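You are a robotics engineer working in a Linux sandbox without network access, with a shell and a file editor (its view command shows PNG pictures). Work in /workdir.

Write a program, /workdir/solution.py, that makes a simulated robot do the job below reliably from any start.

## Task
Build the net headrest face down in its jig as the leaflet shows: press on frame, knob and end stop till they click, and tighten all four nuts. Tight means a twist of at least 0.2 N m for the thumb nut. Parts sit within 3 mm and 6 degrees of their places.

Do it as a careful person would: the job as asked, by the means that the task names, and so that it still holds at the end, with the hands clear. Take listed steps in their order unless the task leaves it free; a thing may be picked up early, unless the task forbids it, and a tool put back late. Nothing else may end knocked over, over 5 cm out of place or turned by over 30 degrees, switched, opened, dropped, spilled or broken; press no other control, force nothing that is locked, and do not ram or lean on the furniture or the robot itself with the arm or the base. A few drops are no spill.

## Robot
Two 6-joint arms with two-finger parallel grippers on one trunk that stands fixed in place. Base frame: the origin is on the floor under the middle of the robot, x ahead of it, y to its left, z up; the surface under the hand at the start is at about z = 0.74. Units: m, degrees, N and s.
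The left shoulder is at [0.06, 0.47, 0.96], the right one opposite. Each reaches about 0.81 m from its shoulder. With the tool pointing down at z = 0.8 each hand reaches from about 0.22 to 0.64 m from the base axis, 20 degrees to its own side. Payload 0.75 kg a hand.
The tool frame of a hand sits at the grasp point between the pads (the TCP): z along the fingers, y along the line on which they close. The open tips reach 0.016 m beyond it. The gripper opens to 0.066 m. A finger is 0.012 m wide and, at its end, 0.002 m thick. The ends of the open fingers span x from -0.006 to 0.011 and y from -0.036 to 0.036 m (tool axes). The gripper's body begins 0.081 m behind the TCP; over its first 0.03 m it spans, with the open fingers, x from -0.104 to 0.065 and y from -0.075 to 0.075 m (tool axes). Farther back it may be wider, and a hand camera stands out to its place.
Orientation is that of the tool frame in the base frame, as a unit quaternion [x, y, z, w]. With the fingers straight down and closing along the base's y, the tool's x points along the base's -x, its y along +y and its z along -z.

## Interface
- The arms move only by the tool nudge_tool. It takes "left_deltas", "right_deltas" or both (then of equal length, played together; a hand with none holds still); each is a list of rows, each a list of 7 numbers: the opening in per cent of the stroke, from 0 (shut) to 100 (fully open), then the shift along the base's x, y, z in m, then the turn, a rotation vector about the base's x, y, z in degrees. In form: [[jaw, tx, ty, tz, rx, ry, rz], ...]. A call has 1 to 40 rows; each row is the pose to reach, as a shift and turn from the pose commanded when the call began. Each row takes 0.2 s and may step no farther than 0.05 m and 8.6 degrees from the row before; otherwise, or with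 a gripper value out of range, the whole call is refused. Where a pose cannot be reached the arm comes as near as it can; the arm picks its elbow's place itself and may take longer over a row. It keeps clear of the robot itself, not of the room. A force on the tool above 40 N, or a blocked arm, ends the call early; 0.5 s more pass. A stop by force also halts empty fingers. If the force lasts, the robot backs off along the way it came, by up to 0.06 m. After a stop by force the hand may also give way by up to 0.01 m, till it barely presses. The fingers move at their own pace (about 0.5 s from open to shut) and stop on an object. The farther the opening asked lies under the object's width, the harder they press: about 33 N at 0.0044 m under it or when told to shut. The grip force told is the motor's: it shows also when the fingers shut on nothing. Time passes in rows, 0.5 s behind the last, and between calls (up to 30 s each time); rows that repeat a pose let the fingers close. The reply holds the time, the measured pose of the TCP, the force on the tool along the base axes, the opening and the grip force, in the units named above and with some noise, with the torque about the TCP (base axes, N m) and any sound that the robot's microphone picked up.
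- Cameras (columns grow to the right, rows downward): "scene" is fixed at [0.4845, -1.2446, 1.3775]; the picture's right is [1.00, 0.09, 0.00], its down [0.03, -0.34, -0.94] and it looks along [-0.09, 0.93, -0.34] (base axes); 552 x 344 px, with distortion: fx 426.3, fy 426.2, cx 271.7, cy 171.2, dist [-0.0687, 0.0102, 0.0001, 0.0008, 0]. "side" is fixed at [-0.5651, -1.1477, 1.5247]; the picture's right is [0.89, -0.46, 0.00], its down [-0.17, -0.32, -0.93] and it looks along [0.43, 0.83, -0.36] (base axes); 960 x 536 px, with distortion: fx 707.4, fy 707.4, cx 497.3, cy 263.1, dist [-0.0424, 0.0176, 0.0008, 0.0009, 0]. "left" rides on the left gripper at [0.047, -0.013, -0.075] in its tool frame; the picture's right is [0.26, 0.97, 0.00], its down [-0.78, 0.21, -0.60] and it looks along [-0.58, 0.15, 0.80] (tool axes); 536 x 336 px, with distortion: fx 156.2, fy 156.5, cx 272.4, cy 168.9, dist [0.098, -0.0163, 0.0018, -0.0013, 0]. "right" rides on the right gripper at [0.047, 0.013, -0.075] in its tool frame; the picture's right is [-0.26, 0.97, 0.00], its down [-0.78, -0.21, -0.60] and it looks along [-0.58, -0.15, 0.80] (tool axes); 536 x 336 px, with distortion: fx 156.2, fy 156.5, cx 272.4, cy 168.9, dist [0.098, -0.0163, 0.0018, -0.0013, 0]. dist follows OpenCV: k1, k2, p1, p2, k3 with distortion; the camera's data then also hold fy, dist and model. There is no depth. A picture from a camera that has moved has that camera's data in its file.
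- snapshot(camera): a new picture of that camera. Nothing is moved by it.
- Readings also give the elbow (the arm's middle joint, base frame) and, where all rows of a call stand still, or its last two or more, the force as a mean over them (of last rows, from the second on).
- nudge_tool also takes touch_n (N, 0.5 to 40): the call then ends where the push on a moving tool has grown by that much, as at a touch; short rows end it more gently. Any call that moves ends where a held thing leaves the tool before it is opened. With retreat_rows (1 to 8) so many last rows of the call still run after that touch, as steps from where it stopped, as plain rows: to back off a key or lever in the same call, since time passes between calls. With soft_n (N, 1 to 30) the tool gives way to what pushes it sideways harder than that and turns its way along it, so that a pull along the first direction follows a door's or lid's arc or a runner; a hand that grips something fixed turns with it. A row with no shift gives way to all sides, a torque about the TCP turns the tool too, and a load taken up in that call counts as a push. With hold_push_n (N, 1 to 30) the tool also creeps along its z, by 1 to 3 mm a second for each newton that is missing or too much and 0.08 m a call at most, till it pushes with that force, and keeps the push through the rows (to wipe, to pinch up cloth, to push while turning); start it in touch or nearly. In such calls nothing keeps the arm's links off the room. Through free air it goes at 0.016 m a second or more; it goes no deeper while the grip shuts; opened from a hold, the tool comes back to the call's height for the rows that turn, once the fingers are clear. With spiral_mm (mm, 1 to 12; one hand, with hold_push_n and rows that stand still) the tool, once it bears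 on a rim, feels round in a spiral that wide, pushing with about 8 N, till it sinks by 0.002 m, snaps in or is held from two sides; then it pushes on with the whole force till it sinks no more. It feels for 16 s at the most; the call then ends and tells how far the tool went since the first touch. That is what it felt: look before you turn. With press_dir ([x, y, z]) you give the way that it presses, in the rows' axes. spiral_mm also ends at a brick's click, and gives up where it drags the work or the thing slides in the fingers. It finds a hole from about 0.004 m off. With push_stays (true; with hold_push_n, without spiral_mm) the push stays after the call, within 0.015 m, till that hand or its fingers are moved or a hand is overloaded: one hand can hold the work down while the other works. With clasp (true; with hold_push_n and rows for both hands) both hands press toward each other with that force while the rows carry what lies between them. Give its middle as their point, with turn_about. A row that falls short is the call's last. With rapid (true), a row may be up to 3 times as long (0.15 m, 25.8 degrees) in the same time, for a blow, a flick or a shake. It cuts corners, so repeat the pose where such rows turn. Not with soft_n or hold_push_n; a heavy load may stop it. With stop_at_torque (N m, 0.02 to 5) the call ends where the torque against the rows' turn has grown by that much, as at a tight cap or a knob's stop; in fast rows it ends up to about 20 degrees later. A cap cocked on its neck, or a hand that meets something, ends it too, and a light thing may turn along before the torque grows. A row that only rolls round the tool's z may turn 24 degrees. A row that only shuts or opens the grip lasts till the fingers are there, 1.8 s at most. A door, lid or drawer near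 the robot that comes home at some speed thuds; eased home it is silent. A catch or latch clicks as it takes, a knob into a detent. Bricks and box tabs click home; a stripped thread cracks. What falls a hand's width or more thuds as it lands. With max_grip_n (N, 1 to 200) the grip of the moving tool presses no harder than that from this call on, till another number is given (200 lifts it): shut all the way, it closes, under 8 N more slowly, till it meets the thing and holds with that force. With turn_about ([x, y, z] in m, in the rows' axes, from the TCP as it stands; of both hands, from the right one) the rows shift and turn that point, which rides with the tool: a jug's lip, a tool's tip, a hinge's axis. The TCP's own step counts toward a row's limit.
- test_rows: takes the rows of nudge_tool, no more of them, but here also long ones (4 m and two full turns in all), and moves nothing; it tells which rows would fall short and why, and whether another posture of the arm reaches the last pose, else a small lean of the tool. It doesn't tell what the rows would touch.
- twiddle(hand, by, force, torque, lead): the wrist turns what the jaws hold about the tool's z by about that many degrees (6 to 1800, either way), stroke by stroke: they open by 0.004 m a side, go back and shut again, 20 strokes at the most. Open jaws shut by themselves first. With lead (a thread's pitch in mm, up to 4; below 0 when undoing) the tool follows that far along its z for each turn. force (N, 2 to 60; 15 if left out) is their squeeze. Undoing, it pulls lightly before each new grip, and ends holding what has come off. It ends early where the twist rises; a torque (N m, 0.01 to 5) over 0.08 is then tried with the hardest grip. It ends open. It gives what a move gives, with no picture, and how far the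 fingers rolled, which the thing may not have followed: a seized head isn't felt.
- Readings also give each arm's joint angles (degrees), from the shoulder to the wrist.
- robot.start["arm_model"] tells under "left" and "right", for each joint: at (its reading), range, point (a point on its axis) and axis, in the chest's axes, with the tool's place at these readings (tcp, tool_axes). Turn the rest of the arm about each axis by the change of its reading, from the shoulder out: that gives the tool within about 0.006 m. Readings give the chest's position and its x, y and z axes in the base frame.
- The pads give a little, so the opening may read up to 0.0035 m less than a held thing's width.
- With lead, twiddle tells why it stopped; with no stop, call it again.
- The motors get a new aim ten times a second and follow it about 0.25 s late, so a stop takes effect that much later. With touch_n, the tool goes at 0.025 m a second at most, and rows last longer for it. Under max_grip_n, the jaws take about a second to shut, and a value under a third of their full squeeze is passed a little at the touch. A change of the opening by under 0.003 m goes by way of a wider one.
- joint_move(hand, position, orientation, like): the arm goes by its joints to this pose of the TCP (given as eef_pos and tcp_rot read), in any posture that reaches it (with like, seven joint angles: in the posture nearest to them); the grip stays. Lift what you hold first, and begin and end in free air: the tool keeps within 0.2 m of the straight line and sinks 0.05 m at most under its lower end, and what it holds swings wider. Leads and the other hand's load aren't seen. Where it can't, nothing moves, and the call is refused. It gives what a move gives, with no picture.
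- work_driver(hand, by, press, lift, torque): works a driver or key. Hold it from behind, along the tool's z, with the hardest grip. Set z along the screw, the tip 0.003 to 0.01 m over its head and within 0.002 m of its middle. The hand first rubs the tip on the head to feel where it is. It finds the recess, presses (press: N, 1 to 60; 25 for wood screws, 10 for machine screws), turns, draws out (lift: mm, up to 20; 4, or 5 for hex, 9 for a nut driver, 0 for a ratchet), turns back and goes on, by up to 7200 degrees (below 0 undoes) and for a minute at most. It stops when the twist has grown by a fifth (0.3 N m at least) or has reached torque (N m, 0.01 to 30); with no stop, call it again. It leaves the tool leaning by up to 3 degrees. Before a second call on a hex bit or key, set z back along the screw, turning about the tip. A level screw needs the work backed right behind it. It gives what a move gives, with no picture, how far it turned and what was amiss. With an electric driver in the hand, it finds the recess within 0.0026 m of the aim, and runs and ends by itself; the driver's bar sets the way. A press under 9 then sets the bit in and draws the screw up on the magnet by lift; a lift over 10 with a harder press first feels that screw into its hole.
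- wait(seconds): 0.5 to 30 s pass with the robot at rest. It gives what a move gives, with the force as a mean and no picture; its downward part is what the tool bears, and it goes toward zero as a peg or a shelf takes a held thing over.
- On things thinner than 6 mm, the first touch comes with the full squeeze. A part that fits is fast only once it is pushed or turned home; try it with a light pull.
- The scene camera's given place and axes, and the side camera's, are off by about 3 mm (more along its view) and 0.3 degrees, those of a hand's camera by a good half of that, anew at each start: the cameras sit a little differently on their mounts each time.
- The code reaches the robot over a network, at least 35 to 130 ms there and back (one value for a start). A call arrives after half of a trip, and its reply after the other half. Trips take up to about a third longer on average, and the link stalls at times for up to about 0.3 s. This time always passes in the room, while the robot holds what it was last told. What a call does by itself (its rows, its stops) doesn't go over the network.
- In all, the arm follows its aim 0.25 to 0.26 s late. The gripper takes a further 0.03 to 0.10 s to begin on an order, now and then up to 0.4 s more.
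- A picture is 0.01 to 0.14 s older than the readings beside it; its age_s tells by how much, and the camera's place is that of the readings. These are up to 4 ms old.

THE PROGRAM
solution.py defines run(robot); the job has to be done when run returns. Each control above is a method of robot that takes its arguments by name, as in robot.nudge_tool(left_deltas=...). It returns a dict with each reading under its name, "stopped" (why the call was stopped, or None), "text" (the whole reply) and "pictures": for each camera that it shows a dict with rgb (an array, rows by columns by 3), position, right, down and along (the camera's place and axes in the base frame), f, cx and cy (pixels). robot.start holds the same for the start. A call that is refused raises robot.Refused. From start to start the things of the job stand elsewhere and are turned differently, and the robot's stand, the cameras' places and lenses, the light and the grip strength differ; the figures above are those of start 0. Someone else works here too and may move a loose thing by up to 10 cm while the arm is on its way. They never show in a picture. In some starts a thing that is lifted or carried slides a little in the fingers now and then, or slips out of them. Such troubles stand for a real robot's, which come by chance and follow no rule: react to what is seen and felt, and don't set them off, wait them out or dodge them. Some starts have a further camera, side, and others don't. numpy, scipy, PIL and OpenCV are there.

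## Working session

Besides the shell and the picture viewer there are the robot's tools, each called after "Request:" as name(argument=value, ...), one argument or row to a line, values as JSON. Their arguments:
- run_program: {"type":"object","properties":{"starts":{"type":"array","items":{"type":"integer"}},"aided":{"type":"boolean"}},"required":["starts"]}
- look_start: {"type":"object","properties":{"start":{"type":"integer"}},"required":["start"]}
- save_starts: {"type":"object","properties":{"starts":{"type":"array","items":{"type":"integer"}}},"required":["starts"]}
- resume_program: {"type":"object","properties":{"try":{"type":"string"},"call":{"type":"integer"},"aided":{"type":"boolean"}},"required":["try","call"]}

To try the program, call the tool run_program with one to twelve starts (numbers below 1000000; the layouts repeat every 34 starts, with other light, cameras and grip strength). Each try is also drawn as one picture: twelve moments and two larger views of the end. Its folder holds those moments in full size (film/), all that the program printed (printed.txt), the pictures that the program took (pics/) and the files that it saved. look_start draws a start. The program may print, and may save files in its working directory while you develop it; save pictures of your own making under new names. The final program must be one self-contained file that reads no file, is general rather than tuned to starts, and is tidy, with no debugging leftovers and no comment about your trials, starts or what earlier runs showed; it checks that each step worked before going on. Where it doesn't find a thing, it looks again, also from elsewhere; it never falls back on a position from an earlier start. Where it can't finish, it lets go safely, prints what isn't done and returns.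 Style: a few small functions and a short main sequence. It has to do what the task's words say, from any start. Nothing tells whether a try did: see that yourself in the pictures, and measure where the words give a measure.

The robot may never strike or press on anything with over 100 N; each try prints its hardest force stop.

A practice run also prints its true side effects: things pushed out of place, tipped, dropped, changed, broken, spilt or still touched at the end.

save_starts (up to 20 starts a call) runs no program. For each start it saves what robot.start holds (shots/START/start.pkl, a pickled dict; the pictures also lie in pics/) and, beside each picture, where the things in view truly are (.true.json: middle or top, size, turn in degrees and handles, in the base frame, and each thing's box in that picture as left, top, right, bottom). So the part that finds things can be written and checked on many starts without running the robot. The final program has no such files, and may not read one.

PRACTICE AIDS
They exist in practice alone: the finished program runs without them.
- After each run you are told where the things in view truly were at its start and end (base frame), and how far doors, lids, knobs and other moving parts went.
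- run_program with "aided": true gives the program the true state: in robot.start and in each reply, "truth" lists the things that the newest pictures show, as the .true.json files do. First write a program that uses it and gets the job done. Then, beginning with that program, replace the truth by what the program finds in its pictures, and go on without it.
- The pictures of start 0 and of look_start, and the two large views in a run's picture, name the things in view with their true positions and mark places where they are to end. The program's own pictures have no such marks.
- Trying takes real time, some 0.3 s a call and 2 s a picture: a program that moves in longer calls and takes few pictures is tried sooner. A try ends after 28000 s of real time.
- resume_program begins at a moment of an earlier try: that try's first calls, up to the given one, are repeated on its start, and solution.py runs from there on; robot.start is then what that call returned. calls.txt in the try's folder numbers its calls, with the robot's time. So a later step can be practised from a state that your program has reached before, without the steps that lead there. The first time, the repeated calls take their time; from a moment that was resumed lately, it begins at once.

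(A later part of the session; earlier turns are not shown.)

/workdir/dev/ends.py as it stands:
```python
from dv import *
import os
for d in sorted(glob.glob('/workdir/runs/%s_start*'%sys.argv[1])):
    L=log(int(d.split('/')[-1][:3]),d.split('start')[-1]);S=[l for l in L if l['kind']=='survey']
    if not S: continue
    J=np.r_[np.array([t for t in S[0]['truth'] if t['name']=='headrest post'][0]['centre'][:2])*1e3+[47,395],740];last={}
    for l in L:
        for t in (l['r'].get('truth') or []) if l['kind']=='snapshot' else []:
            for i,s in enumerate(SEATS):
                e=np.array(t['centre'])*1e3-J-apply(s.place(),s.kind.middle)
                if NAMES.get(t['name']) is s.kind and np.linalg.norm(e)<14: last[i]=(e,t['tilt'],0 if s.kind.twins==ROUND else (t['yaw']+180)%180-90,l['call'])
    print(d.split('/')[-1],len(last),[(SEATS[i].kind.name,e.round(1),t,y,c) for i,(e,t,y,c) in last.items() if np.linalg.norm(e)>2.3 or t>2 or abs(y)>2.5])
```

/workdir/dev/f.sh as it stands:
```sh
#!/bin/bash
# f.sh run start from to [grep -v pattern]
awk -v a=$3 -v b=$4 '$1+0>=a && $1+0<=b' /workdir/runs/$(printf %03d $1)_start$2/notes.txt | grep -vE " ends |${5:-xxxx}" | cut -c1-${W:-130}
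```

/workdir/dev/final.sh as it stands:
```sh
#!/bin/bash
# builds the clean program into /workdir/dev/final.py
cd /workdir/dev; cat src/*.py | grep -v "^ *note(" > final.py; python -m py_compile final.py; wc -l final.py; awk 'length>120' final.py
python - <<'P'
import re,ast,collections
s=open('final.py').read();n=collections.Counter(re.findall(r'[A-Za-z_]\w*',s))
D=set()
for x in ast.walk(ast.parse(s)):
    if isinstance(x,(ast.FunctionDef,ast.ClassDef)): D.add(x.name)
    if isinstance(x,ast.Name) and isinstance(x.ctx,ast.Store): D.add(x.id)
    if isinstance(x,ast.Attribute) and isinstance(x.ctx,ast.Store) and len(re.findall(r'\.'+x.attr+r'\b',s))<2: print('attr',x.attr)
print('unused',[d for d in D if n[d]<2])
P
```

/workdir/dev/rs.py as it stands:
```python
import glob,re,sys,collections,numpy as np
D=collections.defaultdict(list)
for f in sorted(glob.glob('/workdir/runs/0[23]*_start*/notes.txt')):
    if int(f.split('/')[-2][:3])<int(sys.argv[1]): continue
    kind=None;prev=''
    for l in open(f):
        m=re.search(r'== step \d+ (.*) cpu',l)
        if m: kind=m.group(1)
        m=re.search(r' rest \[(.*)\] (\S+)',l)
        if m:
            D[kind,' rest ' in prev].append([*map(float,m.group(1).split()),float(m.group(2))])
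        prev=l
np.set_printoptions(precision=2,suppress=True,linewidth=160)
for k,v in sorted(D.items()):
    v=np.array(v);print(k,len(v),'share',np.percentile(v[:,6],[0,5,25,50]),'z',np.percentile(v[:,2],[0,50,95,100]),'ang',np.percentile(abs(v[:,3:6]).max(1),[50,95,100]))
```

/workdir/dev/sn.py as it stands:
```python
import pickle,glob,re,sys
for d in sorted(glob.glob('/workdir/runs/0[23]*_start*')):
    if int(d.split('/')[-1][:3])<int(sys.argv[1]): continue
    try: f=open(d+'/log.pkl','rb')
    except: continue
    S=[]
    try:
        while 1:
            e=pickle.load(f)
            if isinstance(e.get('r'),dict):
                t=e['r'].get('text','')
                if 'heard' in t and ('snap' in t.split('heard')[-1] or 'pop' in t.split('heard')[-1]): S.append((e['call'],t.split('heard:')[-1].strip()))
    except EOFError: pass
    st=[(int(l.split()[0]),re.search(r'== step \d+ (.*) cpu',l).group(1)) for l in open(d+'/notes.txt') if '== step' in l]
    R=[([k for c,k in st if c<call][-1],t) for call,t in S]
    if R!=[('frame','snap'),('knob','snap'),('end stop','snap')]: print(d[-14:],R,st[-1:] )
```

Request:
run_program(
  starts=[144,145,146,147,148,149,150,151,152,153,154,155],
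  aided=true,
)

```text
start 144: the program ran to its end; ended at 2478 s after 981 calls; force stops 0; side effects: none; picture: runs/034_start144/film.png
truly, at the start (base frame, m): net panel middle [0.491, 0.261, 0.751], turned -3.0 degrees; neck cushion middle [0.639, -0.269, 0.751], turned -168.0 degrees; tilt pawl middle [0.518, -0.284, 0.747], turned -166.0 degrees; collar saddle middle [0.575, -0.172, 0.771], turned -3.0 degrees; lift pawl middle [0.428, -0.272, 0.746], turned 61.0 degrees; headrest post middle [0.533, -0.375, 0.752], turned -90.0 degrees; collar cover middle [0.418, -0.176, 0.746], turned 19.0 degrees; pivot liner middle [0.37, -0.035, 0.748], turned -93.0 degrees; pivot clamp middle [0.441, -0.095, 0.746], turned 72.0 degrees; pivot liner middle [0.459, 0.152, 0.748], turned -77.0 degrees; pivot clamp middle [0.39, 0.143, 0.746], turned -19.0 degrees; headrest frame middle [0.568, 0.438, 0.769], turned 10.0 degrees; coat knob middle [0.37, 0.07, 0.754], turned -76.0 degrees; end stop middle [0.391, -0.421, 0.747], turned 164.0 degrees; thumb nut middle [0.319, 0.164, 0.747], turned -175.0 degrees; thumb nut middle [0.316, -0.127, 0.747], turned -154.0 degrees
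truly, at the end (base frame, m): net panel middle [0.58, 0.019, 0.761], turned -90.0 degrees; neck cushion middle [0.553, 0.019, 0.763], turned -90.0 degrees; tilt pawl middle [0.559, 0.019, 0.79], turned -90.0 degrees; collar saddle middle [0.43, 0.02, 0.826], turned 90.0 degrees; lift pawl middle [0.429, 0.02, 0.81], turned -90.0 degrees; headrest post middle [0.447, 0.02, 0.813], turned -90.0 degrees; collar cover middle [0.43, 0.02, 0.839], turned 90.0 degrees; pivot liner middle [0.538, -0.021, 0.791], turned -90.0 degrees; pivot clamp middle [0.538, -0.033, 0.805], turned -89.0 degrees; pivot liner middle [0.538, 0.059, 0.791], turned -90.0 degrees; pivot clamp middle [0.538, 0.071, 0.805], turned 90.0 degrees; headrest frame middle [0.58, 0.019, 0.795], turned -90.0 degrees; coat knob middle [0.488, 0.019, 0.846], turned -95.0 degrees; end stop middle [0.36, 0.02, 0.84], turned 103.0 degrees; thumb nut middle [0.538, 0.083, 0.819], turned -111.0 degrees; thumb nut middle [0.538, -0.045, 0.819], turned 40.0 degrees
980 2471s ALL DONE

start 145: the program ran to its end; ended at 2472 s after 1002 calls; force stops 0; side effects: none; picture: runs/034_start145/film.png
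truly, at the start (base frame, m): net panel middle [0.483, 0.307, 0.751], turned 0.0 degrees; neck cushion middle [0.565, -0.243, 0.751], turned 1.0 degrees; tilt pawl middle [0.373, -0.389, 0.747], turned 177.0 degrees; collar saddle middle [0.665, -0.115, 0.771], turned 13.0 degrees; lift pawl middle [0.552, -0.171, 0.746], turned -87.0 degrees; headrest post middle [0.533, -0.325, 0.752], turned -90.0 degrees; collar cover middle [0.429, -0.155, 0.746], turned -8.0 degrees; pivot liner middle [0.36, -0.33, 0.748], turned -146.0 degrees; pivot clamp middle [0.363, 0.021, 0.746], turned -94.0 degrees; pivot liner middle [0.433, 0.187, 0.748], turned 69.0 degrees; pivot clamp middle [0.43, -0.025, 0.746], turned -105.0 degrees; headrest frame middle [0.485, 0.548, 0.769], turned -5.0 degrees; coat knob middle [0.497, 0.441, 0.754], turned 96.0 degrees; end stop middle [0.363, -0.226, 0.747], turned 35.0 degrees; thumb nut middle [0.316, 0.111, 0.747], turned -164.0 degrees; thumb nut middle [0.369, -0.061, 0.747], turned -25.0 degrees
truly, at the end (base frame, m): net panel middle [0.58, 0.071, 0.761], turned -90.0 degrees; neck cushion middle [0.552, 0.072, 0.763], turned 90.0 degrees; tilt pawl middle [0.558, 0.071, 0.79], turned -90.0 degrees; collar saddle middle [0.43, 0.07, 0.826], turned 90.0 degrees; lift pawl middle [0.431, 0.071, 0.81], turned -90.0 degrees; headrest post middle [0.447, 0.07, 0.813], turned -90.0 degrees; collar cover middle [0.431, 0.071, 0.839], turned 90.0 degrees; pivot liner middle [0.537, 0.111, 0.791], turned -90.0 degrees; pivot clamp middle [0.538, 0.123, 0.805], turned 88.0 degrees; pivot liner middle [0.537, 0.03, 0.791], turned 90.0 degrees; pivot clamp middle [0.538, 0.019, 0.805], turned -88.0 degrees; headrest frame middle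 [0.58, 0.071, 0.795], turned -90.0 degrees; coat knob middle [0.487, 0.07, 0.846], turned 56.0 degrees; end stop middle [0.359, 0.07, 0.84], turned -25.0 degrees; thumb nut middle [0.537, 0.007, 0.819], turned -149.0 degrees; thumb nut middle [0.43, 0.03, 0.852], turned -143.0 degrees
1001 2465s ALL DONE

start 146: the program ran to its end; ended at 2330 s after 915 calls; force stops 0; side effects: none; picture: runs/034_start146/film.png
truly, at the start (base frame, m): net panel middle [0.619, 0.29, 0.751], turned -2.0 degrees; neck cushion middle [0.59, -0.272, 0.751], turned 2.0 degrees; tilt pawl middle [0.301, -0.091, 0.747], turned 133.0 degrees; collar saddle middle [0.607, -0.197, 0.77], turned 159.0 degrees; lift pawl middle [0.361, -0.194, 0.746], turned -26.0 degrees; headrest post middle [0.533, -0.375, 0.752], turned -90.0 degrees; collar cover middle [0.429, -0.237, 0.746], turned -91.0 degrees; pivot liner middle [0.356, -0.312, 0.748], turned -108.0 degrees; pivot clamp middle [0.472, 0.192, 0.746], turned 15.0 degrees; pivot liner middle [0.348, 0.032, 0.748], turned -90.0 degrees; pivot clamp middle [0.379, 0.236, 0.746], turned 55.0 degrees; headrest frame middle [0.508, 0.449, 0.769], turned 3.0 degrees; coat knob middle [0.305, 0.369, 0.754], turned 136.0 degrees; end stop middle [0.469, -0.464, 0.747], turned -40.0 degrees; thumb nut middle [0.381, -0.083, 0.747], turned -99.0 degrees; thumb nut middle [0.441, -0.124, 0.747], turned 104.0 degrees
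truly, at the end (base frame, m): net panel middle [0.58, 0.02, 0.761], turned -90.0 degrees; neck cushion middle [0.552, 0.021, 0.763], turned 90.0 degrees; tilt pawl middle [0.559, 0.02, 0.79], turned 90.0 degrees; collar saddle middle [0.43, 0.021, 0.826], turned -90.0 degrees; lift pawl middle [0.429, 0.021, 0.81], turned -90.0 degrees; headrest post middle [0.448, 0.02, 0.813], turned -91.0 degrees; collar cover middle [0.43, 0.02, 0.839], turned 89.0 degrees; pivot liner middle [0.538, -0.02, 0.791], turned 89.0 degrees; pivot clamp middle [0.539, 0.073, 0.805], turned 89.0 degrees; pivot liner middle [0.539, 0.061, 0.791], turned -91.0 degrees; pivot clamp middle [0.538, -0.032, 0.805], turned -91.0 degrees; headrest frame middle [0.58, 0.02, 0.795], turned -90.0 degrees; coat knob middle [0.488, 0.02, 0.846], turned 16.0 degrees; end stop middle [0.36, 0.022, 0.84], turned -39.0 degrees; thumb nut middle [0.43, -0.02, 0.852], turned -164.0 degrees; thumb nut middle [0.538, -0.043, 0.819], turned 134.0 degrees
914 2324s ALL DONE

start 147: the program ran to its end; ended at 2612 s after 985 calls; force stops 0; side effects: none; picture: runs/034_start147/film.png
truly, at the start (base frame, m): net panel middle [0.41, 0.3, 0.751], turned -2.0 degrees; neck cushion middle [0.53, -0.231, 0.751], turned 177.0 degrees; tilt pawl middle [0.373, -0.175, 0.747], turned 27.0 degrees; collar saddle middle [0.526, -0.132, 0.771], turned -11.0 degrees; lift pawl middle [0.26, -0.333, 0.746], turned 152.0 degrees; headrest post middle [0.433, -0.325, 0.752], turned -90.0 degrees; collar cover middle [0.26, -0.097, 0.746], turned 5.0 degrees; pivot liner middle [0.324, -0.174, 0.748], turned 85.0 degrees; pivot clamp middle [0.338, 0.175, 0.747], turned -94.0 degrees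; pivot liner middle [0.418, -0.126, 0.748], turned 36.0 degrees; pivot clamp middle [0.236, 0.286, 0.746], turned 146.0 degrees; headrest frame middle [0.425, 0.462, 0.769], turned 4.0 degrees; coat knob middle [0.243, 0.057, 0.754], turned 121.0 degrees; end stop middle [0.276, -0.234, 0.747], turned 168.0 degrees; thumb nut middle [0.286, 0.194, 0.747], turned -74.0 degrees; thumb nut middle [0.248, -0.024, 0.747], turned -64.0 degrees
truly, at the end (base frame, m): net panel middle [0.48, 0.07, 0.761], turned -90.0 degrees; neck cushion middle [0.452, 0.069, 0.763], turned -90.0 degrees; tilt pawl middle [0.459, 0.069, 0.79], turned 90.0 degrees; collar saddle middle [0.33, 0.069, 0.826], turned 89.0 degrees; lift pawl middle [0.33, 0.069, 0.81], turned -91.0 degrees; headrest post middle [0.348, 0.07, 0.813], turned -91.0 degrees; collar cover middle [0.331, 0.07, 0.839], turned -90.0 degrees; pivot liner middle [0.438, 0.03, 0.791], turned -90.0 degrees; pivot clamp middle [0.438, 0.017, 0.805], turned -91.0 degrees; pivot liner middle [0.438, 0.11, 0.791], turned 90.0 degrees; pivot clamp middle [0.438, 0.122, 0.805], turned 89.0 degrees; headrest frame middle [0.48, 0.07, 0.795], turned -90.0 degrees; coat knob middle [0.388, 0.069, 0.846], turned -67.0 degrees; end stop middle [0.26, 0.071, 0.84], turned 28.0 degrees; thumb nut middle [0.439, 0.134, 0.819], turned -135.0 degrees; thumb nut middle [0.33, 0.109, 0.852], turned 98.0 degrees
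136 473s TROUBLE the knob isn't where it was
484 1222s TROUBLE the clamp isn't where it was
984 2605s ALL DONE

start 148: the program ran to its end; ended at 2693 s after 1081 calls; force stops 0; side effects: none; picture: runs/034_start148/film.png
truly, at the start (base frame, m): net panel middle [0.463, 0.296, 0.751], turned 4.0 degrees; neck cushion middle [0.597, -0.214, 0.751], turned -10.0 degrees; tilt pawl middle [0.336, -0.264, 0.747], turned 131.0 degrees; collar saddle middle [0.469, -0.141, 0.77], turned 177.0 degrees; lift pawl middle [0.336, -0.167, 0.746], turned -7.0 degrees; headrest post middle [0.483, -0.325, 0.752], turned -90.0 degrees; collar cover middle [0.602, -0.44, 0.746], turned -15.0 degrees; pivot liner middle [0.303, -0.051, 0.748], turned 82.0 degrees; pivot clamp middle [0.299, 0.218, 0.746], turned 84.0 degrees; pivot liner middle [0.275, -0.242, 0.748], turned 86.0 degrees; pivot clamp middle [0.269, 0.011, 0.746], turned 108.0 degrees; headrest frame middle [0.445, 0.516, 0.769], turned -21.0 degrees; coat knob middle [0.317, 0.139, 0.754], turned 14.0 degrees; end stop middle [0.381, -0.078, 0.747], turned -11.0 degrees; thumb nut middle [0.359, -0.016, 0.747], turned 35.0 degrees; thumb nut middle [0.278, -0.144, 0.747], turned -58.0 degrees
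truly, at the end (base frame, m): net panel middle [0.53, 0.07, 0.761], turned -90.0 degrees; neck cushion middle [0.503, 0.071, 0.763], turned -90.0 degrees; tilt pawl middle [0.509, 0.07, 0.79], turned -90.0 degrees; collar saddle middle [0.38, 0.071, 0.826], turned -90.0 degrees; lift pawl middle [0.38, 0.07, 0.81], turned -90.0 degrees; headrest post middle [0.398, 0.07, 0.813], turned -91.0 degrees; collar cover middle [0.38, 0.071, 0.839], turned 89.0 degrees; pivot liner middle [0.488, 0.03, 0.791], turned 89.0 degrees; pivot clamp middle [0.489, 0.123, 0.805], turned 91.0 degrees; pivot liner middle [0.489, 0.111, 0.791], turned -90.0 degrees; pivot clamp middle [0.488, 0.018, 0.805], turned -91.0 degrees; headrest frame middle [0.53, 0.07, 0.795], turned -90.0 degrees; coat knob middle [0.438, 0.069, 0.846], turned 95.0 degrees; end stop middle [0.31, 0.071, 0.84], turned 28.0 degrees; thumb nut middle [0.38, 0.111, 0.852], turned 9.0 degrees; thumb nut middle [0.379, 0.031, 0.852], turned 114.0 degrees
134 347s TROUBLE the frame isn't where it was
422 886s TROUBLE the lift pawl doesn't go into its place
1080 2687s ALL DONE

start 149: the program ran to its end; ended at 2460 s after 962 calls; force stops 0; side effects: none; picture: runs/034_start149/film.png
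truly, at the start (base frame, m): net panel middle [0.522, 0.274, 0.751], turned -2.0 degrees; neck cushion middle [0.572, -0.285, 0.751], turned 2.0 degrees; tilt pawl middle [0.353, -0.048, 0.747], turned 4.0 degrees; collar saddle middle [0.634, -0.199, 0.77], turned 164.0 degrees; lift pawl middle [0.398, -0.088, 0.746], turned -7.0 degrees; headrest post middle [0.533, -0.375, 0.752], turned -90.0 degrees; collar cover middle [0.489, -0.18, 0.746], turned 154.0 degrees; pivot liner middle [0.457, -0.059, 0.748], turned 62.0 degrees; pivot clamp middle [0.447, 0.149, 0.747], turned -102.0 degrees; pivot liner middle [0.332, 0.096, 0.748], turned -80.0 degrees; pivot clamp middle [0.376, 0.149, 0.746], turned 144.0 degrees; headrest frame middle [0.531, 0.48, 0.769], turned 29.0 degrees; coat knob middle [0.3, 0.033, 0.754], turned -161.0 degrees; end stop middle [0.322, -0.163, 0.747], turned 91.0 degrees; thumb nut middle [0.347, 0.208, 0.747], turned -121.0 degrees; thumb nut middle [0.339, -0.208, 0.747], turned -130.0 degrees
truly, at the end (base frame, m): net panel middle [0.58, 0.02, 0.761], turned -91.0 degrees; neck cushion middle [0.552, 0.02, 0.763], turned 89.0 degrees; tilt pawl middle [0.558, 0.021, 0.79], turned 89.0 degrees; collar saddle middle [0.43, 0.021, 0.826], turned -91.0 degrees; lift pawl middle [0.43, 0.021, 0.81], turned -91.0 degrees; headrest post middle [0.447, 0.021, 0.813], turned -91.0 degrees; collar cover middle [0.43, 0.021, 0.839], turned -91.0 degrees; pivot liner middle [0.538, 0.061, 0.791], turned -91.0 degrees; pivot clamp middle [0.537, -0.031, 0.805], turned -91.0 degrees; pivot liner middle [0.537, -0.02, 0.791], turned -91.0 degrees; pivot clamp middle [0.538, 0.073, 0.805], turned 89.0 degrees; headrest frame middle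 [0.58, 0.02, 0.795], turned -91.0 degrees; coat knob middle [0.488, 0.02, 0.846], turned 140.0 degrees; end stop middle [0.36, 0.022, 0.84], turned 90.0 degrees; thumb nut middle [0.431, 0.061, 0.852], turned -131.0 degrees; thumb nut middle [0.43, -0.019, 0.852], turned 30.0 degrees
139 379s TROUBLE the frame isn't where it was
961 2453s ALL DONE

start 150: the program ran to its end; ended at 2575 s after 969 calls; force stops 0; side effects: none; picture: runs/034_start150/film.png
truly, at the start (base frame, m): net panel middle [0.512, 0.263, 0.751], turned 0.0 degrees; neck cushion middle [0.498, -0.199, 0.751], turned -7.0 degrees; tilt pawl middle [0.474, -0.283, 0.747], turned -114.0 degrees; collar saddle middle [0.705, -0.211, 0.77], turned 5.0 degrees; lift pawl middle [0.359, -0.323, 0.746], turned 114.0 degrees; headrest post middle [0.533, -0.375, 0.752], turned -90.0 degrees; collar cover middle [0.363, -0.098, 0.746], turned 124.0 degrees; pivot liner middle [0.335, 0.179, 0.748], turned 157.0 degrees; pivot clamp middle [0.366, 0.395, 0.746], turned -158.0 degrees; pivot liner middle [0.418, 0.175, 0.748], turned 60.0 degrees; pivot clamp middle [0.353, 0.11, 0.746], turned 142.0 degrees; headrest frame middle [0.606, 0.451, 0.769], turned 15.0 degrees; coat knob middle [0.306, 0.327, 0.754], turned 50.0 degrees; end stop middle [0.393, -0.38, 0.747], turned 1.0 degrees; thumb nut middle [0.418, 0.126, 0.747], turned -20.0 degrees; thumb nut middle [0.3, -0.001, 0.747], turned -73.0 degrees
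truly, at the end (base frame, m): net panel middle [0.58, 0.019, 0.761], turned -90.0 degrees; neck cushion middle [0.553, 0.02, 0.763], turned 89.0 degrees; tilt pawl middle [0.559, 0.02, 0.79], turned 90.0 degrees; collar saddle middle [0.43, 0.02, 0.826], turned 89.0 degrees; lift pawl middle [0.43, 0.02, 0.81], turned -90.0 degrees; headrest post middle [0.447, 0.02, 0.813], turned -91.0 degrees; collar cover middle [0.43, 0.019, 0.839], turned 88.0 degrees; pivot liner middle [0.538, 0.06, 0.791], turned -90.0 degrees; pivot clamp middle [0.538, 0.072, 0.805], turned 89.0 degrees; pivot liner middle [0.538, -0.02, 0.791], turned 90.0 degrees; pivot clamp middle [0.538, -0.032, 0.805], turned -88.0 degrees; headrest frame middle [0.58, 0.019, 0.795], turned -90.0 degrees; coat knob middle [0.488, 0.02, 0.846], turned -49.0 degrees; end stop middle [0.36, 0.021, 0.84], turned -80.0 degrees; thumb nut middle [0.539, 0.084, 0.819], turned 75.0 degrees; thumb nut middle [0.431, 0.06, 0.852], turned -120.0 degrees
968 2568s ALL DONE

start 151: the program ran to its end; ended at 2441 s after 917 calls; force stops 0; side effects: none; picture: runs/034_start151/film.png
truly, at the start (base frame, m): net panel middle [0.503, 0.196, 0.751], turned 3.0 degrees; neck cushion middle [0.394, -0.546, 0.751], turned -156.0 degrees; tilt pawl middle [0.33, -0.397, 0.747], turned 33.0 degrees; collar saddle middle [0.589, -0.255, 0.77], turned -179.0 degrees; lift pawl middle [0.357, -0.291, 0.746], turned 172.0 degrees; headrest post middle [0.483, -0.425, 0.752], turned -90.0 degrees; collar cover middle [0.453, -0.275, 0.746], turned 82.0 degrees; pivot liner middle [0.339, -0.207, 0.748], turned 101.0 degrees; pivot clamp middle [0.321, -0.095, 0.746], turned 144.0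 degrees; pivot liner middle [0.439, -0.183, 0.748], turned -115.0 degrees; pivot clamp middle [0.358, 0.094, 0.746], turned 172.0 degrees; headrest frame middle [0.469, 0.448, 0.769], turned -59.0 degrees; coat knob middle [0.29, 0.19, 0.754], turned 7.0 degrees; end stop middle [0.379, -0.131, 0.747], turned -40.0 degrees; thumb nut middle [0.314, 0.029, 0.747], turned -108.0 degrees; thumb nut middle [0.283, -0.351, 0.747], turned -77.0 degrees
truly, at the end (base frame, m): net panel middle [0.53, -0.03, 0.761], turned -90.0 degrees; neck cushion middle [0.502, -0.031, 0.763], turned 89.0 degrees; tilt pawl middle [0.508, -0.03, 0.79], turned 90.0 degrees; collar saddle middle [0.38, -0.03, 0.826], turned -91.0 degrees; lift pawl middle [0.379, -0.03, 0.81], turned -91.0 degrees; headrest post middle [0.398, -0.029, 0.813], turned -91.0 degrees; collar cover middle [0.38, -0.029, 0.839], turned -91.0 degrees; pivot liner middle [0.488, -0.07, 0.791], turned -90.0 degrees; pivot clamp middle [0.488, 0.022, 0.805], turned 89.0 degrees; pivot liner middle [0.488, 0.01, 0.791], turned -91.0 degrees; pivot clamp middle [0.488, -0.082, 0.805], turned -90.0 degrees; headrest frame middle [0.53, -0.03, 0.795], turned -90.0 degrees; coat knob middle [0.438, -0.03, 0.846], turned -52.0 degrees; end stop middle [0.31, -0.028, 0.84], turned -80.0 degrees; thumb nut middle [0.381, 0.01, 0.852], turned -74.0 degrees; thumb nut middle [0.38, -0.07, 0.852], turned -101.0 degrees
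916 2435s ALL DONE

start 152: the program ran to its end; ended at 2354 s after 937 calls; force stops 0; side effects: none; picture: runs/034_start152/film.png
truly, at the start (base frame, m): net panel middle [0.43, 0.328, 0.751], turned 1.0 degrees; neck cushion middle [0.402, -0.224, 0.751], turned 174.0 degrees; tilt pawl middle [0.623, -0.411, 0.747], turned -80.0 degrees; collar saddle middle [0.56, -0.154, 0.77], turned -47.0 degrees; lift pawl middle [0.275, -0.4, 0.746], turned -56.0 degrees; headrest post middle [0.433, -0.325, 0.752], turned -90.0 degrees; collar cover middle [0.348, -0.117, 0.746], turned -60.0 degrees; pivot clamp middle [0.365, 0.167, 0.746], turned 160.0 degrees; pivot liner middle [0.273, 0.082, 0.748], turned 165.0 degrees; pivot clamp middle [0.244, 0.181, 0.746], turned 43.0 degrees; headrest frame middle [0.404, 0.533, 0.769], turned 162.0 degrees; coat knob middle [0.303, -0.023, 0.754], turned -7.0 degrees; end stop middle [0.251, -0.114, 0.747], turned 75.0 degrees; thumb nut middle [0.213, 0.26, 0.747], turned -165.0 degrees; thumb nut middle [0.262, -0.162, 0.747], turned -111.0 degrees; thumb nut middle [0.243, 0.341, 0.747], turned -6.0 degrees
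truly, at the end (base frame, m): net panel middle [0.48, 0.07, 0.761], turned -91.0 degrees; neck cushion middle [0.453, 0.071, 0.763], turned 89.0 degrees; tilt pawl middle [0.458, 0.071, 0.79], turned 90.0 degrees; collar saddle middle [0.33, 0.07, 0.826], turned 90.0 degrees; lift pawl middle [0.33, 0.069, 0.81], turned 89.0 degrees; headrest post middle [0.348, 0.07, 0.813], turned -90.0 degrees; collar cover middle [0.331, 0.069, 0.839], turned 90.0 degrees; pivot liner middle [0.438, 0.111, 0.791], turned 90.0 degrees; pivot clamp middle [0.438, 0.123, 0.805], turned 89.0 degrees; pivot liner middle [0.438, 0.031, 0.791], turned 90.0 degrees; pivot clamp middle [0.438, 0.018, 0.805], turned -92.0 degrees; headrest frame middle [0.48, 0.07, 0.795], turned -91.0 degrees; coat knob middle [0.388, 0.069, 0.846], turned -28.0 degrees; thumb nut middle [0.33, 0.11, 0.852], turned -6.0 degrees; thumb nut middle [0.438, 0.007, 0.819], turned 68.0 degrees; thumb nut middle [0.439, 0.135, 0.819], turned -21.0 degrees
343 725s TROUBLE the lift pawl doesn't go into its place
936 2348s ALL DONE

start 153: the program ran to its end; ended at 2624 s after 1045 calls; force stops 0; side effects: none; picture: runs/034_start153/film.png
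truly, at the start (base frame, m): net panel middle [0.504, 0.249, 0.751], turned -1.0 degrees; neck cushion middle [0.567, -0.289, 0.751], turned 178.0 degrees; tilt pawl middle [0.602, -0.171, 0.747], turned 26.0 degrees; collar saddle middle [0.679, -0.191, 0.77], turned 72.0 degrees; lift pawl middle [0.349, -0.075, 0.746], turned 165.0 degrees; headrest post middle [0.533, -0.375, 0.752], turned -90.0 degrees; collar cover middle [0.445, -0.198, 0.746], turned 3.0 degrees; pivot liner middle [0.448, -0.09, 0.748], turned 42.0 degrees; pivot clamp middle [0.333, 0.021, 0.746], turned 134.0 degrees; pivot liner middle [0.425, -0.262, 0.748], turned 19.0 degrees; pivot clamp middle [0.393, 0.377, 0.746], turned 51.0 degrees; headrest frame middle [0.624, 0.487, 0.769], turned 7.0 degrees; coat knob middle [0.35, 0.141, 0.754], turned 57.0 degrees; end stop middle [0.345, -0.18, 0.747], turned -161.0 degrees; thumb nut middle [0.331, 0.366, 0.747], turned -113.0 degrees; thumb nut middle [0.535, -0.178, 0.747], turned -155.0 degrees
truly, at the end (base frame, m): net panel middle [0.58, 0.02, 0.761], turned -90.0 degrees; neck cushion middle [0.552, 0.02, 0.763], turned -90.0 degrees; tilt pawl middle [0.558, 0.021, 0.79], turned -90.0 degrees; collar saddle middle [0.43, 0.019, 0.826], turned 90.0 degrees; lift pawl middle [0.431, 0.02, 0.81], turned 90.0 degrees; headrest post middle [0.447, 0.019, 0.813], turned -90.0 degrees; collar cover middle [0.431, 0.019, 0.839], turned 90.0 degrees; pivot liner middle [0.538, 0.06, 0.791], turned 90.0 degrees; pivot clamp middle [0.538, -0.033, 0.805], turned -89.0 degrees; pivot liner middle [0.537, -0.019, 0.791], turned -90.0 degrees; headrest frame middle [0.58, 0.02, 0.795], turned -90.0 degrees; coat knob middle [0.488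, 0.019, 0.846], turned 15.0 degrees; end stop middle [0.36, 0.019, 0.84], turned -162.0 degrees; thumb nut middle [0.538, 0.084, 0.819], turned -13.0 degrees; thumb nut middle [0.43, -0.021, 0.852], turned -179.0 degrees; thumb nut middle [0.43, 0.059, 0.852], turned 54.0 degrees
199 517s TROUBLE the tilt pawl doesn't sit right
354 949s TROUBLE the saddle isn't where it was
1044 2618s ALL DONE

start 154: the program ran to its end; ended at 2577 s after 1045 calls; force stops 0; side effects: none; picture: runs/034_start154/film.png
truly, at the start (base frame, m): net panel middle [0.58, 0.34, 0.751], turned -176.0 degrees; neck cushion middle [0.636, -0.245, 0.751], turned 0.0 degrees; tilt pawl middle [0.467, -0.443, 0.747], turned 156.0 degrees; collar saddle middle [0.658, -0.149, 0.77], turned -85.0 degrees; lift pawl middle [0.372, -0.317, 0.746], turned 17.0 degrees; headrest post middle [0.533, -0.325, 0.752], turned -90.0 degrees; collar cover middle [0.37, -0.146, 0.746], turned 175.0 degrees; pivot liner middle [0.483, -0.159, 0.748], turned -116.0 degrees; pivot clamp middle [0.341, 0.324, 0.746], turned -31.0 degrees; pivot liner middle [0.332, -0.211, 0.748], turned 80.0 degrees; pivot clamp middle [0.337, 0.129, 0.746], turned 98.0 degrees; headrest frame middle [0.598, 0.551, 0.769], turned -1.0 degrees; coat knob middle [0.403, 0.304, 0.754], turned -13.0 degrees; end stop middle [0.406, -0.237, 0.747], turned -34.0 degrees; thumb nut middle [0.459, 0.229, 0.747], turned -73.0 degrees; thumb nut middle [0.436, -0.083, 0.747], turned 22.0 degrees
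truly, at the end (base frame, m): net panel middle [0.58, 0.07, 0.761], turned -91.0 degrees; neck cushion middle [0.552, 0.071, 0.763], turned 90.0 degrees; tilt pawl middle [0.559, 0.07, 0.79], turned -90.0 degrees; collar saddle middle [0.43, 0.07, 0.826], turned -91.0 degrees; lift pawl middle [0.431, 0.071, 0.81], turned 90.0 degrees; headrest post middle [0.447, 0.071, 0.813], turned -91.0 degrees; collar cover middle [0.431, 0.071, 0.839], turned -91.0 degrees; pivot liner middle [0.538, 0.111, 0.791], turned 89.0 degrees; pivot clamp middle [0.538, 0.018, 0.805], turned -91.0 degrees; pivot liner middle [0.538, 0.03, 0.791], turned 89.0 degrees; pivot clamp middle [0.538, 0.123, 0.805], turned 89.0 degrees; headrest frame middle [0.58, 0.07, 0.795], turned -90.0 degrees; coat knob middle [0.488, 0.07, 0.846], turned -34.0 degrees; end stop middle [0.36, 0.072, 0.84], turned -74.0 degrees; thumb nut middle [0.538, 0.007, 0.819], turned -2.0 degrees; thumb nut middle [0.43, 0.03, 0.852], turned 118.0 degrees
1044 2570s ALL DONE

start 155: the program ran to its end; ended at 2202 s after 830 calls; force stops 0; side effects: none; picture: runs/034_start155/film.png
truly, at the start (base frame, m): net panel middle [0.545, 0.267, 0.751], turned 3.0 degrees; neck cushion middle [0.524, -0.237, 0.751], turned 1.0 degrees; tilt pawl middle [0.41, -0.456, 0.747], turned 162.0 degrees; collar saddle middle [0.53, -0.172, 0.771], turned -5.0 degrees; lift pawl middle [0.383, -0.282, 0.746], turned 85.0 degrees; headrest post middle [0.483, -0.375, 0.752], turned -90.0 degrees; collar cover middle [0.322, -0.139, 0.746], turned 0.0 degrees; pivot liner middle [0.452, -0.285, 0.748], turned 166.0 degrees; pivot clamp middle [0.277, -0.018, 0.746], turned -79.0 degrees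; pivot liner middle [0.299, 0.189, 0.748], turned -10.0 degrees; pivot clamp middle [0.363, 0.165, 0.746], turned 93.0 degrees; headrest frame middle [0.489, 0.483, 0.769], turned 168.0 degrees; coat knob middle [0.346, 0.228, 0.754], turned 77.0 degrees; end stop middle [0.319, -0.367, 0.747], turned -48.0 degrees; thumb nut middle [0.269, 0.106, 0.747], turned 50.0 degrees; thumb nut middle [0.326, -0.067, 0.747], turned -91.0 degrees
truly, at the end (base frame, m): net panel middle [0.53, 0.019, 0.761], turned -91.0 degrees; neck cushion middle [0.503, 0.019, 0.763], turned 89.0 degrees; tilt pawl middle [0.509, 0.02, 0.79], turned 90.0 degrees; collar saddle middle [0.38, 0.02, 0.826], turned 90.0 degrees; lift pawl middle [0.379, 0.02, 0.81], turned -90.0 degrees; headrest post middle [0.398, 0.02, 0.813], turned -90.0 degrees; collar cover middle [0.381, 0.019, 0.839], turned -90.0 degrees; pivot liner middle [0.488, -0.02, 0.791], turned 90.0 degrees; pivot clamp middle [0.488, -0.032, 0.805], turned -89.0 degrees; pivot liner middle [0.488, 0.059, 0.791], turned 90.0 degrees; pivot clamp middle [0.488, 0.072, 0.805], turned 89.0 degrees; headrest frame middle [0.53, 0.019, 0.795], turned -91.0 degrees; coat knob middle [0.438, 0.019, 0.846], turned 56.0 degrees; end stop middle [0.31, 0.02, 0.84], turned 171.0 degrees; thumb nut middle [0.38, -0.02, 0.852], turned 42.0 degrees; thumb nut middle [0.488, -0.044, 0.819], turned 159.0 degrees
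829 2196s ALL DONE
```

```bash
cd /workdir/dev; cp -r src src_034; ./final.sh; cp final.py final_034.py; python ends.py 034; python sn.py 34 | cut -c1-200 | head -50; python rs.py 34 | head -30
```

```text
2023 final.py
attr __doc__
unused []
034_start144 16 [('end stop', array([0.1, 0. , 2.9]), 1, 0, 978)]
034_start145 16 [('saddle', array([0.8, 1. , 2.2]), 2, -1.0, 999), ('lift pawl', array([0.8, 1. , 2. ]), 2, -1.0, 999), ('cover', array([1.8, 1. , 2. ]), 2, -1.0, 999), ('end stop', array([1.1, 1. , 4.9]), 1, 0, 999)]
034_start146 16 [('end stop', array([1.1, 2. , 1.9]), 1, 0, 912)]
034_start147 16 []
034_start148 16 [('end stop', array([1.1, 1. , 2.9]), 1, 0, 1078)]
034_start149 16 []
034_start150 16 []
034_start151 16 []
034_start152 18 []
034_start153 17 []
034_start154 16 [('cover', array([0.8, 2. , 1. ]), 1, -1.0, 1042), ('end stop', array([1.1, 3. , 2.9]), 1, 0, 1042)]
034_start155 16 []
s/034_start153 [('frame', 'snap'), ('thumb nut', 'pop'), ('thumb nut', 'snap'), ('knob', 'snap'), ('end stop', 'snap')] [(1022, 'end stop')]
('clamp', False) 24 share [0.5  0.58 0.62 0.65] z [-4.8  -1.45  1.48  1.7 ] ang [3.75 5.38 5.8 ]
('clamp', True) 11 share [0.66 0.66 0.69 0.69] z [-0.8 -0.1  0.3  0.5] ang [1.1 1.6 1.6]
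('cover', False) 12 share [0.8  0.81 0.83 0.85] z [-0.8  -0.4   0.42  0.7 ] ang [0.3  0.92 1.2 ]
('cushion', False) 12 share [0.85 0.87 0.89 0.92] z [1.7  2.8  3.57 3.9 ] ang [1.5 2.6 2.6]
('lift pawl', False) 12 share [0.58 0.59 0.61 0.69] z [-1.3  -0.7   1.28  1.5 ] ang [1.5  3.12 3.4 ]
('lift pawl', True) 3 share [0.59 0.6  0.62 0.65] z [0.8  0.9  1.08 1.1 ] ang [1.8  2.34 2.4 ]
('liner', False) 24 share [0.69 0.7  0.77 0.81] z [-1.1 -0.4 -0.   0.1] ang [1.1  1.88 2.2 ]
('net panel', False) 12 share [0.68 0.72 0.79 0.81] z [-2.5  -1.6  -1.46 -1.4 ] ang [0.45 1.6  2.1 ]
('post', False) 12 share [0.63 0.64 0.66 0.68] z [-0.8   0.35  1.68  2.4 ] ang [0.45 1.67 2.  ]
('saddle', False) 12 share [0.72 0.73 0.76 0.8 ] z [-0.6   0.05  0.54  0.6 ] ang [0.55 0.7  0.7 ]
('thumb nut', False) 96 share [0.42 0.55 0.61 0.68] z [-2.    0.    1.12  2.  ] ang [1.5  3.82 4.2 ]
('thumb nut', True) 20 share [0.53 0.53 0.58 0.61] z [-0.3   0.25  1.    1.  ] ang [1.   1.94 2.6 ]
('tilt pawl', False) 13 share [0.67 0.68 0.73 0.76] z [-0.5 -0.2  0.4  0.4] ang [3.1  4.78 5.2 ]
```

```bash
cd /workdir/dev; cat ends.py sn.py nz.py rs.py; ls ../runs/034_start155 | head -40
```

```text
from dv import *
import os
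for d in sorted(glob.glob('/workdir/runs/%s_start*'%sys.argv[1])):
    L=log(int(d.split('/')[-1][:3]),d.split('start')[-1]);S=[l for l in L if l['kind']=='survey']
    if not S: continue
    J=np.r_[np.array([t for t in S[0]['truth'] if t['name']=='headrest post'][0]['centre'][:2])*1e3+[47,395],740];last={}
    for l in L:
        for t in (l['r'].get('truth') or []) if l['kind']=='snapshot' else []:
            for i,s in enumerate(SEATS):
                e=np.array(t['centre'])*1e3-J-apply(s.place(),s.kind.middle)
                if NAMES.get(t['name']) is s.kind and np.linalg.norm(e)<14: last[i]=(e,t['tilt'],0 if s.kind.twins==ROUND else (t['yaw']+180)%180-90,l['call'])
    print(d.split('/')[-1],len(last),[(SEATS[i].kind.name,e.round(1),t,y,c) for i,(e,t,y,c) in last.items() if np.linalg.norm(e)>2.3 or t>2 or abs(y)>2.5])
import pickle,glob,re,sys
for d in sorted(glob.glob('/workdir/runs/0[23]*_start*')):
    if int(d.split('/')[-1][:3])<int(sys.argv[1]): continue
    try: f=open(d+'/log.pkl','rb')
    except: continue
    S=[]
    try:
        while 1:
            e=pickle.load(f)
            if isinstance(e.get('r'),dict):
                t=e['r'].get('text','')
                if 'heard' in t and ('snap' in t.split('heard')[-1] or 'pop' in t.split('heard')[-1]): S.append((e['call'],t.split('heard:')[-1].strip()))
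    except EOFError: pass
    st=[(int(l.split()[0]),re.search(r'== step \d+ (.*) cpu',l).group(1)) for l in open(d+'/notes.txt') if '== step' in l]
    R=[([k for c,k in st if c<call][-1],t) for call,t in S]
    if R!=[('frame','snap'),('knob','snap'),('end stop','snap')]: print(d[-14:],R,st[-1:] )
import glob,re,numpy as np,sys
R=[]
for f in sorted(glob.glob('/workdir/runs/0*_start*/notes.txt')):
    if int(f.split('/')[-2][:3])<int(sys.argv[1]): continue
    k=None;cur=None
    for l in open(f):
        m=re.search(r'== step \d+ (.*) cpu',l)
        if m: k=m.group(1);cur=dict(run=f.split('/')[-2],call=l.split()[0],turns=[]);R.append(cur) if k=='thumb nut' else 0
        if k!='thumb nut': continue
        V=[np.array(x.split(),float) for x in re.findall(r'\[([-\d. ]*)\]',l)]
        if ' in [' in l: cur['in']=V[1][2]
        if ' down [' in l: cur['down']=V[0][2]
        if ' rest [' in l: cur.setdefault('rest',V[0][2])
        if ' turn ' in l and V: cur['turns'].append(V[0][:3])
        if ' turned ' in l: cur['turned']=float(l.split()[-1])
R=[r for r in R if 'rest' in r and 'in' in r]
print(len(R))
for k in('in','down','rest'): print(k,np.percentile([r[k] for r in R],[0,1,5,25,50,75,95,100]))
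for r in R:
    T=np.array(r['turns']).reshape(-1,3)
    if r['in']<4.2 or r['rest']<-2 or len(T) and (T[:,2].max()>4 or np.hypot(*T.T[:2]).max()>4) or r.get('turned',2200)>2500 or r.get('turned',2200)<2100: print(r['run'],r['call'],r['in'],r['down'],r['rest'],r.get('turned'),len(T),T[:,2].round(0)[:8] if len(T) else '',np.hypot(*T.T[:2]).max().round(1) if len(T) else '')
import glob,re,sys,collections,numpy as np
D=collections.defaultdict(list)
for f in sorted(glob.glob('/workdir/runs/0[23]*_start*/notes.txt')):
    if int(f.split('/')[-2][:3])<int(sys.argv[1]): continue
    kind=None;prev=''
    for l in open(f):
        m=re.search(r'== step \d+ (.*) cpu',l)
        if m: kind=m.group(1)
        m=re.search(r' rest \[(.*)\] (\S+)',l)
        if m:
            D[kind,' rest ' in prev].append([*map(float,m.group(1).split()),float(m.group(2))])
        prev=l
np.set_printoptions(precision=2,suppress=True,linewidth=160)
for k,v in sorted(D.items()):
    v=np.array(v);print(k,len(v),'share',np.percentile(v[:,6],[0,5,25,50]),'z',np.percentile(v[:,2],[0,50,95,100]),'ang',np.percentile(abs(v[:,3:6]).max(1),[50,95,100]))
calls.txt
film
film.png
log.pkl
notes.txt
pics
printed.txt
solution.py
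state_108.pkl
state_136.pkl
state_159.pkl
state_191.pkl
state_220.pkl
state_249.pkl
state_273.pkl
state_296.pkl
state_318.pkl
state_340.pkl
state_36.pkl
state_371.pkl
state_394.pkl
state_498.pkl
state_596.pkl
state_696.pkl
state_786.pkl
state_807.pkl
```

```bash
cd /workdir/dev; grep -n -B8 -A14 "pop" ../runs/034_start153/notes.txt | cut -c1-150 | head -50; echo; W=140 ./f.sh 34 148 355 445 held | head -50
```

```text
356-693 1682s held [0.1 0.4 -0.8 -0.3 -0.8 -0.1] 0.81 [0.5 0.2 -1.6 -0.5 -1.9 -0.1] 0.83
357-695 1684s held [0.1 0.4 -0.8 -0.4 -0.7 -0.1] 0.80 [0.4 0.3 -1.4 -0.6 -1.7 -0.2] 0.82
358-697 1686s held [0.1 0.3 -0.8 -0.3 -1.0 -0.1] 0.78 [0.4 0.2 -1.4 -0.5 -2.2 -0.1] 0.81
359-698 1688s in [0.0 0.0] [-0.1 0.1 5.8 0.1 0.1 0.1] 12
360-700 1690s held [0.1 0.3 -0.9 -0.4 -1.1 -0.1] 0.80 [0.4 0.3 -1.5 -0.6 -2.3 -0.2] 0.83
361-700 1690s down [-0.2 0.1 5.9 0.1 0.2 -0.0] 5 0
362-703 1693s rest [-0.0 -0.0 -0.2 -0.2 2.7 0.0] 0.78
363-703 1693s strokes left 15 [0.4 0.1 -0.9]
364:707 1702s REPLY nudge_tool None | heard: pop
365-708 1710s turn 24.50 14 [-0.9 0.3 -1.9 0.2 0.2 -0.1] 0.22 False
366-712 1723s turn 24.60 14 [-1.1 -1.2 -0.5 -0.1 0.1 0.2] 0.22 False
367-716 1737s turn 24.50 14 [-0.8 -1.1 -0.2 0.1 0.0 -0.2] 0.22 False
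368-720 1750s turn 24.60 14 [-0.9 -1.1 -0.4 0.1 0.0 -0.3] 0.22 False
369-724 1765s turn 24.60 14 [-1.1 -0.9 0.0 -0.1 0.0 -0.1] 0.22 False
370-728 1778s turn 24.60 14 [-0.2 -1.6 0.5 -0.2 -0.2 0.6] 0.22 False
371-732 1788s turn 24.60 14 [-0.2 -0.4 -0.7 0.1 0.0 0.1] 0.22 False
372-736 1799s turn 24.50 14 [0.1 -0.7 -0.2 0.0 0.1 0.2] 0.22 False
373-740 1810s turn 24.60 14 [0.6 -0.6 -0.1 -0.0 0.1 0.3] 0.22 False
374-744 1821s turn 24.50 14 [0.8 -1.2 1.1 -0.0 -0.2 0.5] 0.22 False
375-748 1832s turn 24.60 14 [-0.4 -0.1 -0.5 0.2 -0.0 0.6] 0.22 False
376-752 1844s turn 24.30 14 [-0.5 -1.2 -0.4 0.1 -0.1 0.4] 0.22 False
377-756 1855s turn 24.60 14 [-0.8 -0.9 0.1 -0.1 -0.1 0.7] 0.22 False
378-760 1865s REPLY nudge_tool None | heard: snap

361 799s in [0.0 0.0] [-0.2 -0.2 5.2 -0.2 0.2 0.2] 12
363 801s down [0.1 -0.1 4.8 -0.3 -0.1 0.2] 0.00 0
365 805s down [0.1 -0.1 5.0 0.1 0.1 0.0] 0.00 0
368 810s in [-0.3 0.3] [-0.1 0.6 7.6 0.1 0.1 0.2] 12
370 811s down [0.8 0.0 5.5 0.2 -1.0 0.5] 0.00 0
372 815s down [1.6 1.6 9.8 0.3 0.2 -1.0] 0.00 0
375 820s in [0.1 -0.6] [1.1 1.2 12.0 0.7 -0.2 -0.2] 12
378 824s in [0.5 0.6] [1.9 1.8 12.5 0.2 -0.3 -0.3] 12
381 828s in [0.0 0.0] [2.6 0.4 12.3 0.1 -0.1 -0.2] 12
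384 832s in [0.8 -0.5] [1.9 0.4 11.4 0.6 -0.5 -0.2] 12
387 836s in [-0.3 1.1] [0.3 3.2 11.7 0.7 -0.2 -0.1] 12
390 840s in [-0.5 -1.1] [0.5 3.1 13.0 0.9 -0.6 0.2] 12
393 844s in [0.0 0.0] [1.1 2.0 12.5 0.5 -0.4 0.3] 12
396 848s in [-1.2 0.5] [-1.1 3.2 12.0 0.7 -0.4 -0.4] 12
399 853s in [0.6 -1.3] [1.3 -0.3 11.4 -0.0 -0.0 0.3] 12
402 857s in [0.4 1.4] [1.9 3.1 11.9 0.7 -0.6 -0.1] 12
405 861s in [0.0 0.0] [2.1 1.5 12.5 0.6 -0.5 0.2] 12
408 865s in [1.6 -0.4] [1.1 -0.7 7.1 -0.2 -0.3 0.1] 12
410 867s down [0.9 -0.1 6.6 3.0 -2.3 -0.9] 0.00 0
412 871s down [0.9 -0.1 7.2 3.2 -1.9 -0.9] 0.00 0
415 875s in [-1.0 1.4] [-0.9 3.9 12.1 0.5 -0.4 -0.3] 12
418 880s in [-0.2 -1.7] [1.1 -0.3 8.1 0.3 -0.1 0.1] 12
420 882s down [1.2 -0.2 5.7 -0.4 -0.6 0.3] 0.00 0
422 886s down [2.2 2.2 12.2 -0.6 -0.6 -1.4] 0.00 0
422 886s TROUBLE the lift pawl doesn't go into its place
422 886s truth [-147.0 1.0 82.0] 179.00 0 [75.0 88.0]
422 886s == step 7 lift pawl cpu 98
436 929s fallen lift pawl 180:1.77-0.33 0:1.75-0.00 [-208.8 -168.8 7.8]
445 976s fallen lift pawl 0:1.70-0.00 180:1.70-0.34 [-208.6 -169.0 6.9]
445 976s found fallen lift pawl 1.70 [-208.5 -168.5 5.7] 0.00
445 976s truth [-209.0 -169.0 6.0] -61.00 0 [0.0 12.0]
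445 976s plan lift pawl left 1.45 [-32.9 0.0 20.5] [-0.0 0.0 164.0] [-149.8 0.0 64.3]
```

```bash
cd /workdir/dev; python nz.py 34; W=140 ./f.sh 34 152 275 370 | grep -v "^[0-9]* [0-9]*s held" | head -40
```

```text
48
in [4.2   4.388 4.835 5.575 6.1   6.6   7.7   8.6  ]
down [4.2   4.435 5.035 5.775 6.    6.4   6.965 7.3  ]
rest [-2.    -1.953 -1.395 -0.3    0.1    0.625  1.365  2.   ]
034_start144 463 6.1 6.2 -0.5 2355.0 31 [-1. -1. -1.  0.  1. -0. -1. -0.] 6.2
034_start151 479 5.1 5.8 0.3 2250.0 14 [-3.  1. -0. -1. -1. -2.  1. -2.] 7.1
034_start152 509 6.4 6.3 0.6 2197.5 19 [-1. -0. -0. -1. -1. -1.  0. -0.] 4.1
034_start155 596 7.7 5.9 0.9 2272.5 15 [ 0. -1. -0.  0. -1. -0. -1. -0.] 6.4
276 627s seen [0.2 0.8 0.0 0.1 0.0 0.0] 0.64
278 629s seen [0.2 -0.2 -0.1 0.0 0.0 0.1] 0.51
279 630s at grip [-1.5 -0.3 -0.8 -0.1 0.4 0.1]
280 632s width 24.80 26.00 [-0.6 0.1 -1.0 -0.1 0.3 -0.3]
289 647s in [0.0 0.0] [1.4 0.1 11.2 0.5 -0.0 -0.3] 12
292 651s in [-0.3 0.3] [1.3 0.8 10.8 0.6 -0.2 -0.4] 12
295 655s in [0.1 -0.6] [0.6 -0.3 7.1 0.1 -0.2 0.0] 12
297 656s down [0.6 -0.3 7.0 -0.6 -0.4 0.0] 0.00 0
299 661s down [1.1 -0.1 8.3 -1.0 0.3 0.6] 0.00 0
302 665s in [0.5 0.6] [1.2 3.2 12.3 0.7 -0.2 -0.2] 12
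305 669s in [0.0 0.0] [0.9 -0.0 6.8 0.2 -0.1 -0.4] 12
307 671s down [1.1 -0.2 7.2 -1.3 -0.5 0.7] 0.00 0
309 675s down [1.1 -0.2 7.3 -1.1 -0.4 0.7] 0.00 0
312 679s in [0.8 -0.5] [0.7 -0.6 7.1 -0.2 0.0 0.3] 12
314 681s down [0.6 -0.6 7.0 -0.1 -0.4 -0.2] 0.00 0
316 685s down [1.2 -0.2 7.6 -0.9 -0.4 0.7] 0.00 0
319 690s in [-0.3 1.1] [0.4 0.6 7.2 -0.3 -0.1 -0.3] 12
321 692s down [0.3 -0.2 7.2 -1.5 -0.5 0.6] 0.00 0
323 696s down [1.2 -0.2 7.8 -1.3 -0.1 0.7] 0.00 0
326 700s in [-0.5 -1.1] [-0.1 -0.3 7.1 -0.0 -0.3 0.2] 12
328 702s down [0.2 -0.3 7.4 -1.4 -0.9 0.5] 0.00 0
330 706s down [0.0 -0.2 7.2 -0.5 -0.9 -0.1] 0.00 0
333 711s in [0.0 0.0] [0.3 2.6 12.1 0.7 -0.6 0.0] 12
336 715s in [-1.2 0.5] [0.1 0.7 10.8 0.3 -0.3 -0.5] 12
339 719s in [0.6 -1.3] [0.5 -0.5 6.9 -0.0 -0.1 0.1] 12
341 721s down [0.5 -0.5 6.9 0.2 -0.4 -0.3] 0.00 0
343 725s down [0.7 -0.2 7.0 -0.7 -0.3 0.2] 0.00 0
343 725s TROUBLE the lift pawl doesn't go into its place
343 725s truth [-149.0 1.0 77.0] 179.00 1 [71.0 84.0]
343 725s == step 7 lift pawl cpu 73
357 768s fallen lift pawl 1:1.77-0.00 179:1.76-0.34 [7.8 -208.4 6.8]
364 800s fallen lift pawl 1:1.68-0.00 179:1.68-0.34 [8.1 -207.8 6.5]
364 800s found fallen lift pawl 1.68 [8.7 -207.4 5.7] 0.00
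364 800s truth [8.0 -208.0 6.0] 195.00 0 [0.0 12.0]
364 800s plan lift pawl right 1.51 [-32.9 0.0 20.5] [-0.0 0.0 164.0] [-149.8 0.0 64.3]
366 814s seen [0.0 -0.3 -0.1 0.0 0.0 -0.2] 0.82
368 817s seen [0.1 -0.0 -0.3 0.0 0.0 0.1] 0.83
370 818s seen [0.1 -0.1 -0.2 0.0 -0.1 -0.1] 0.80
```

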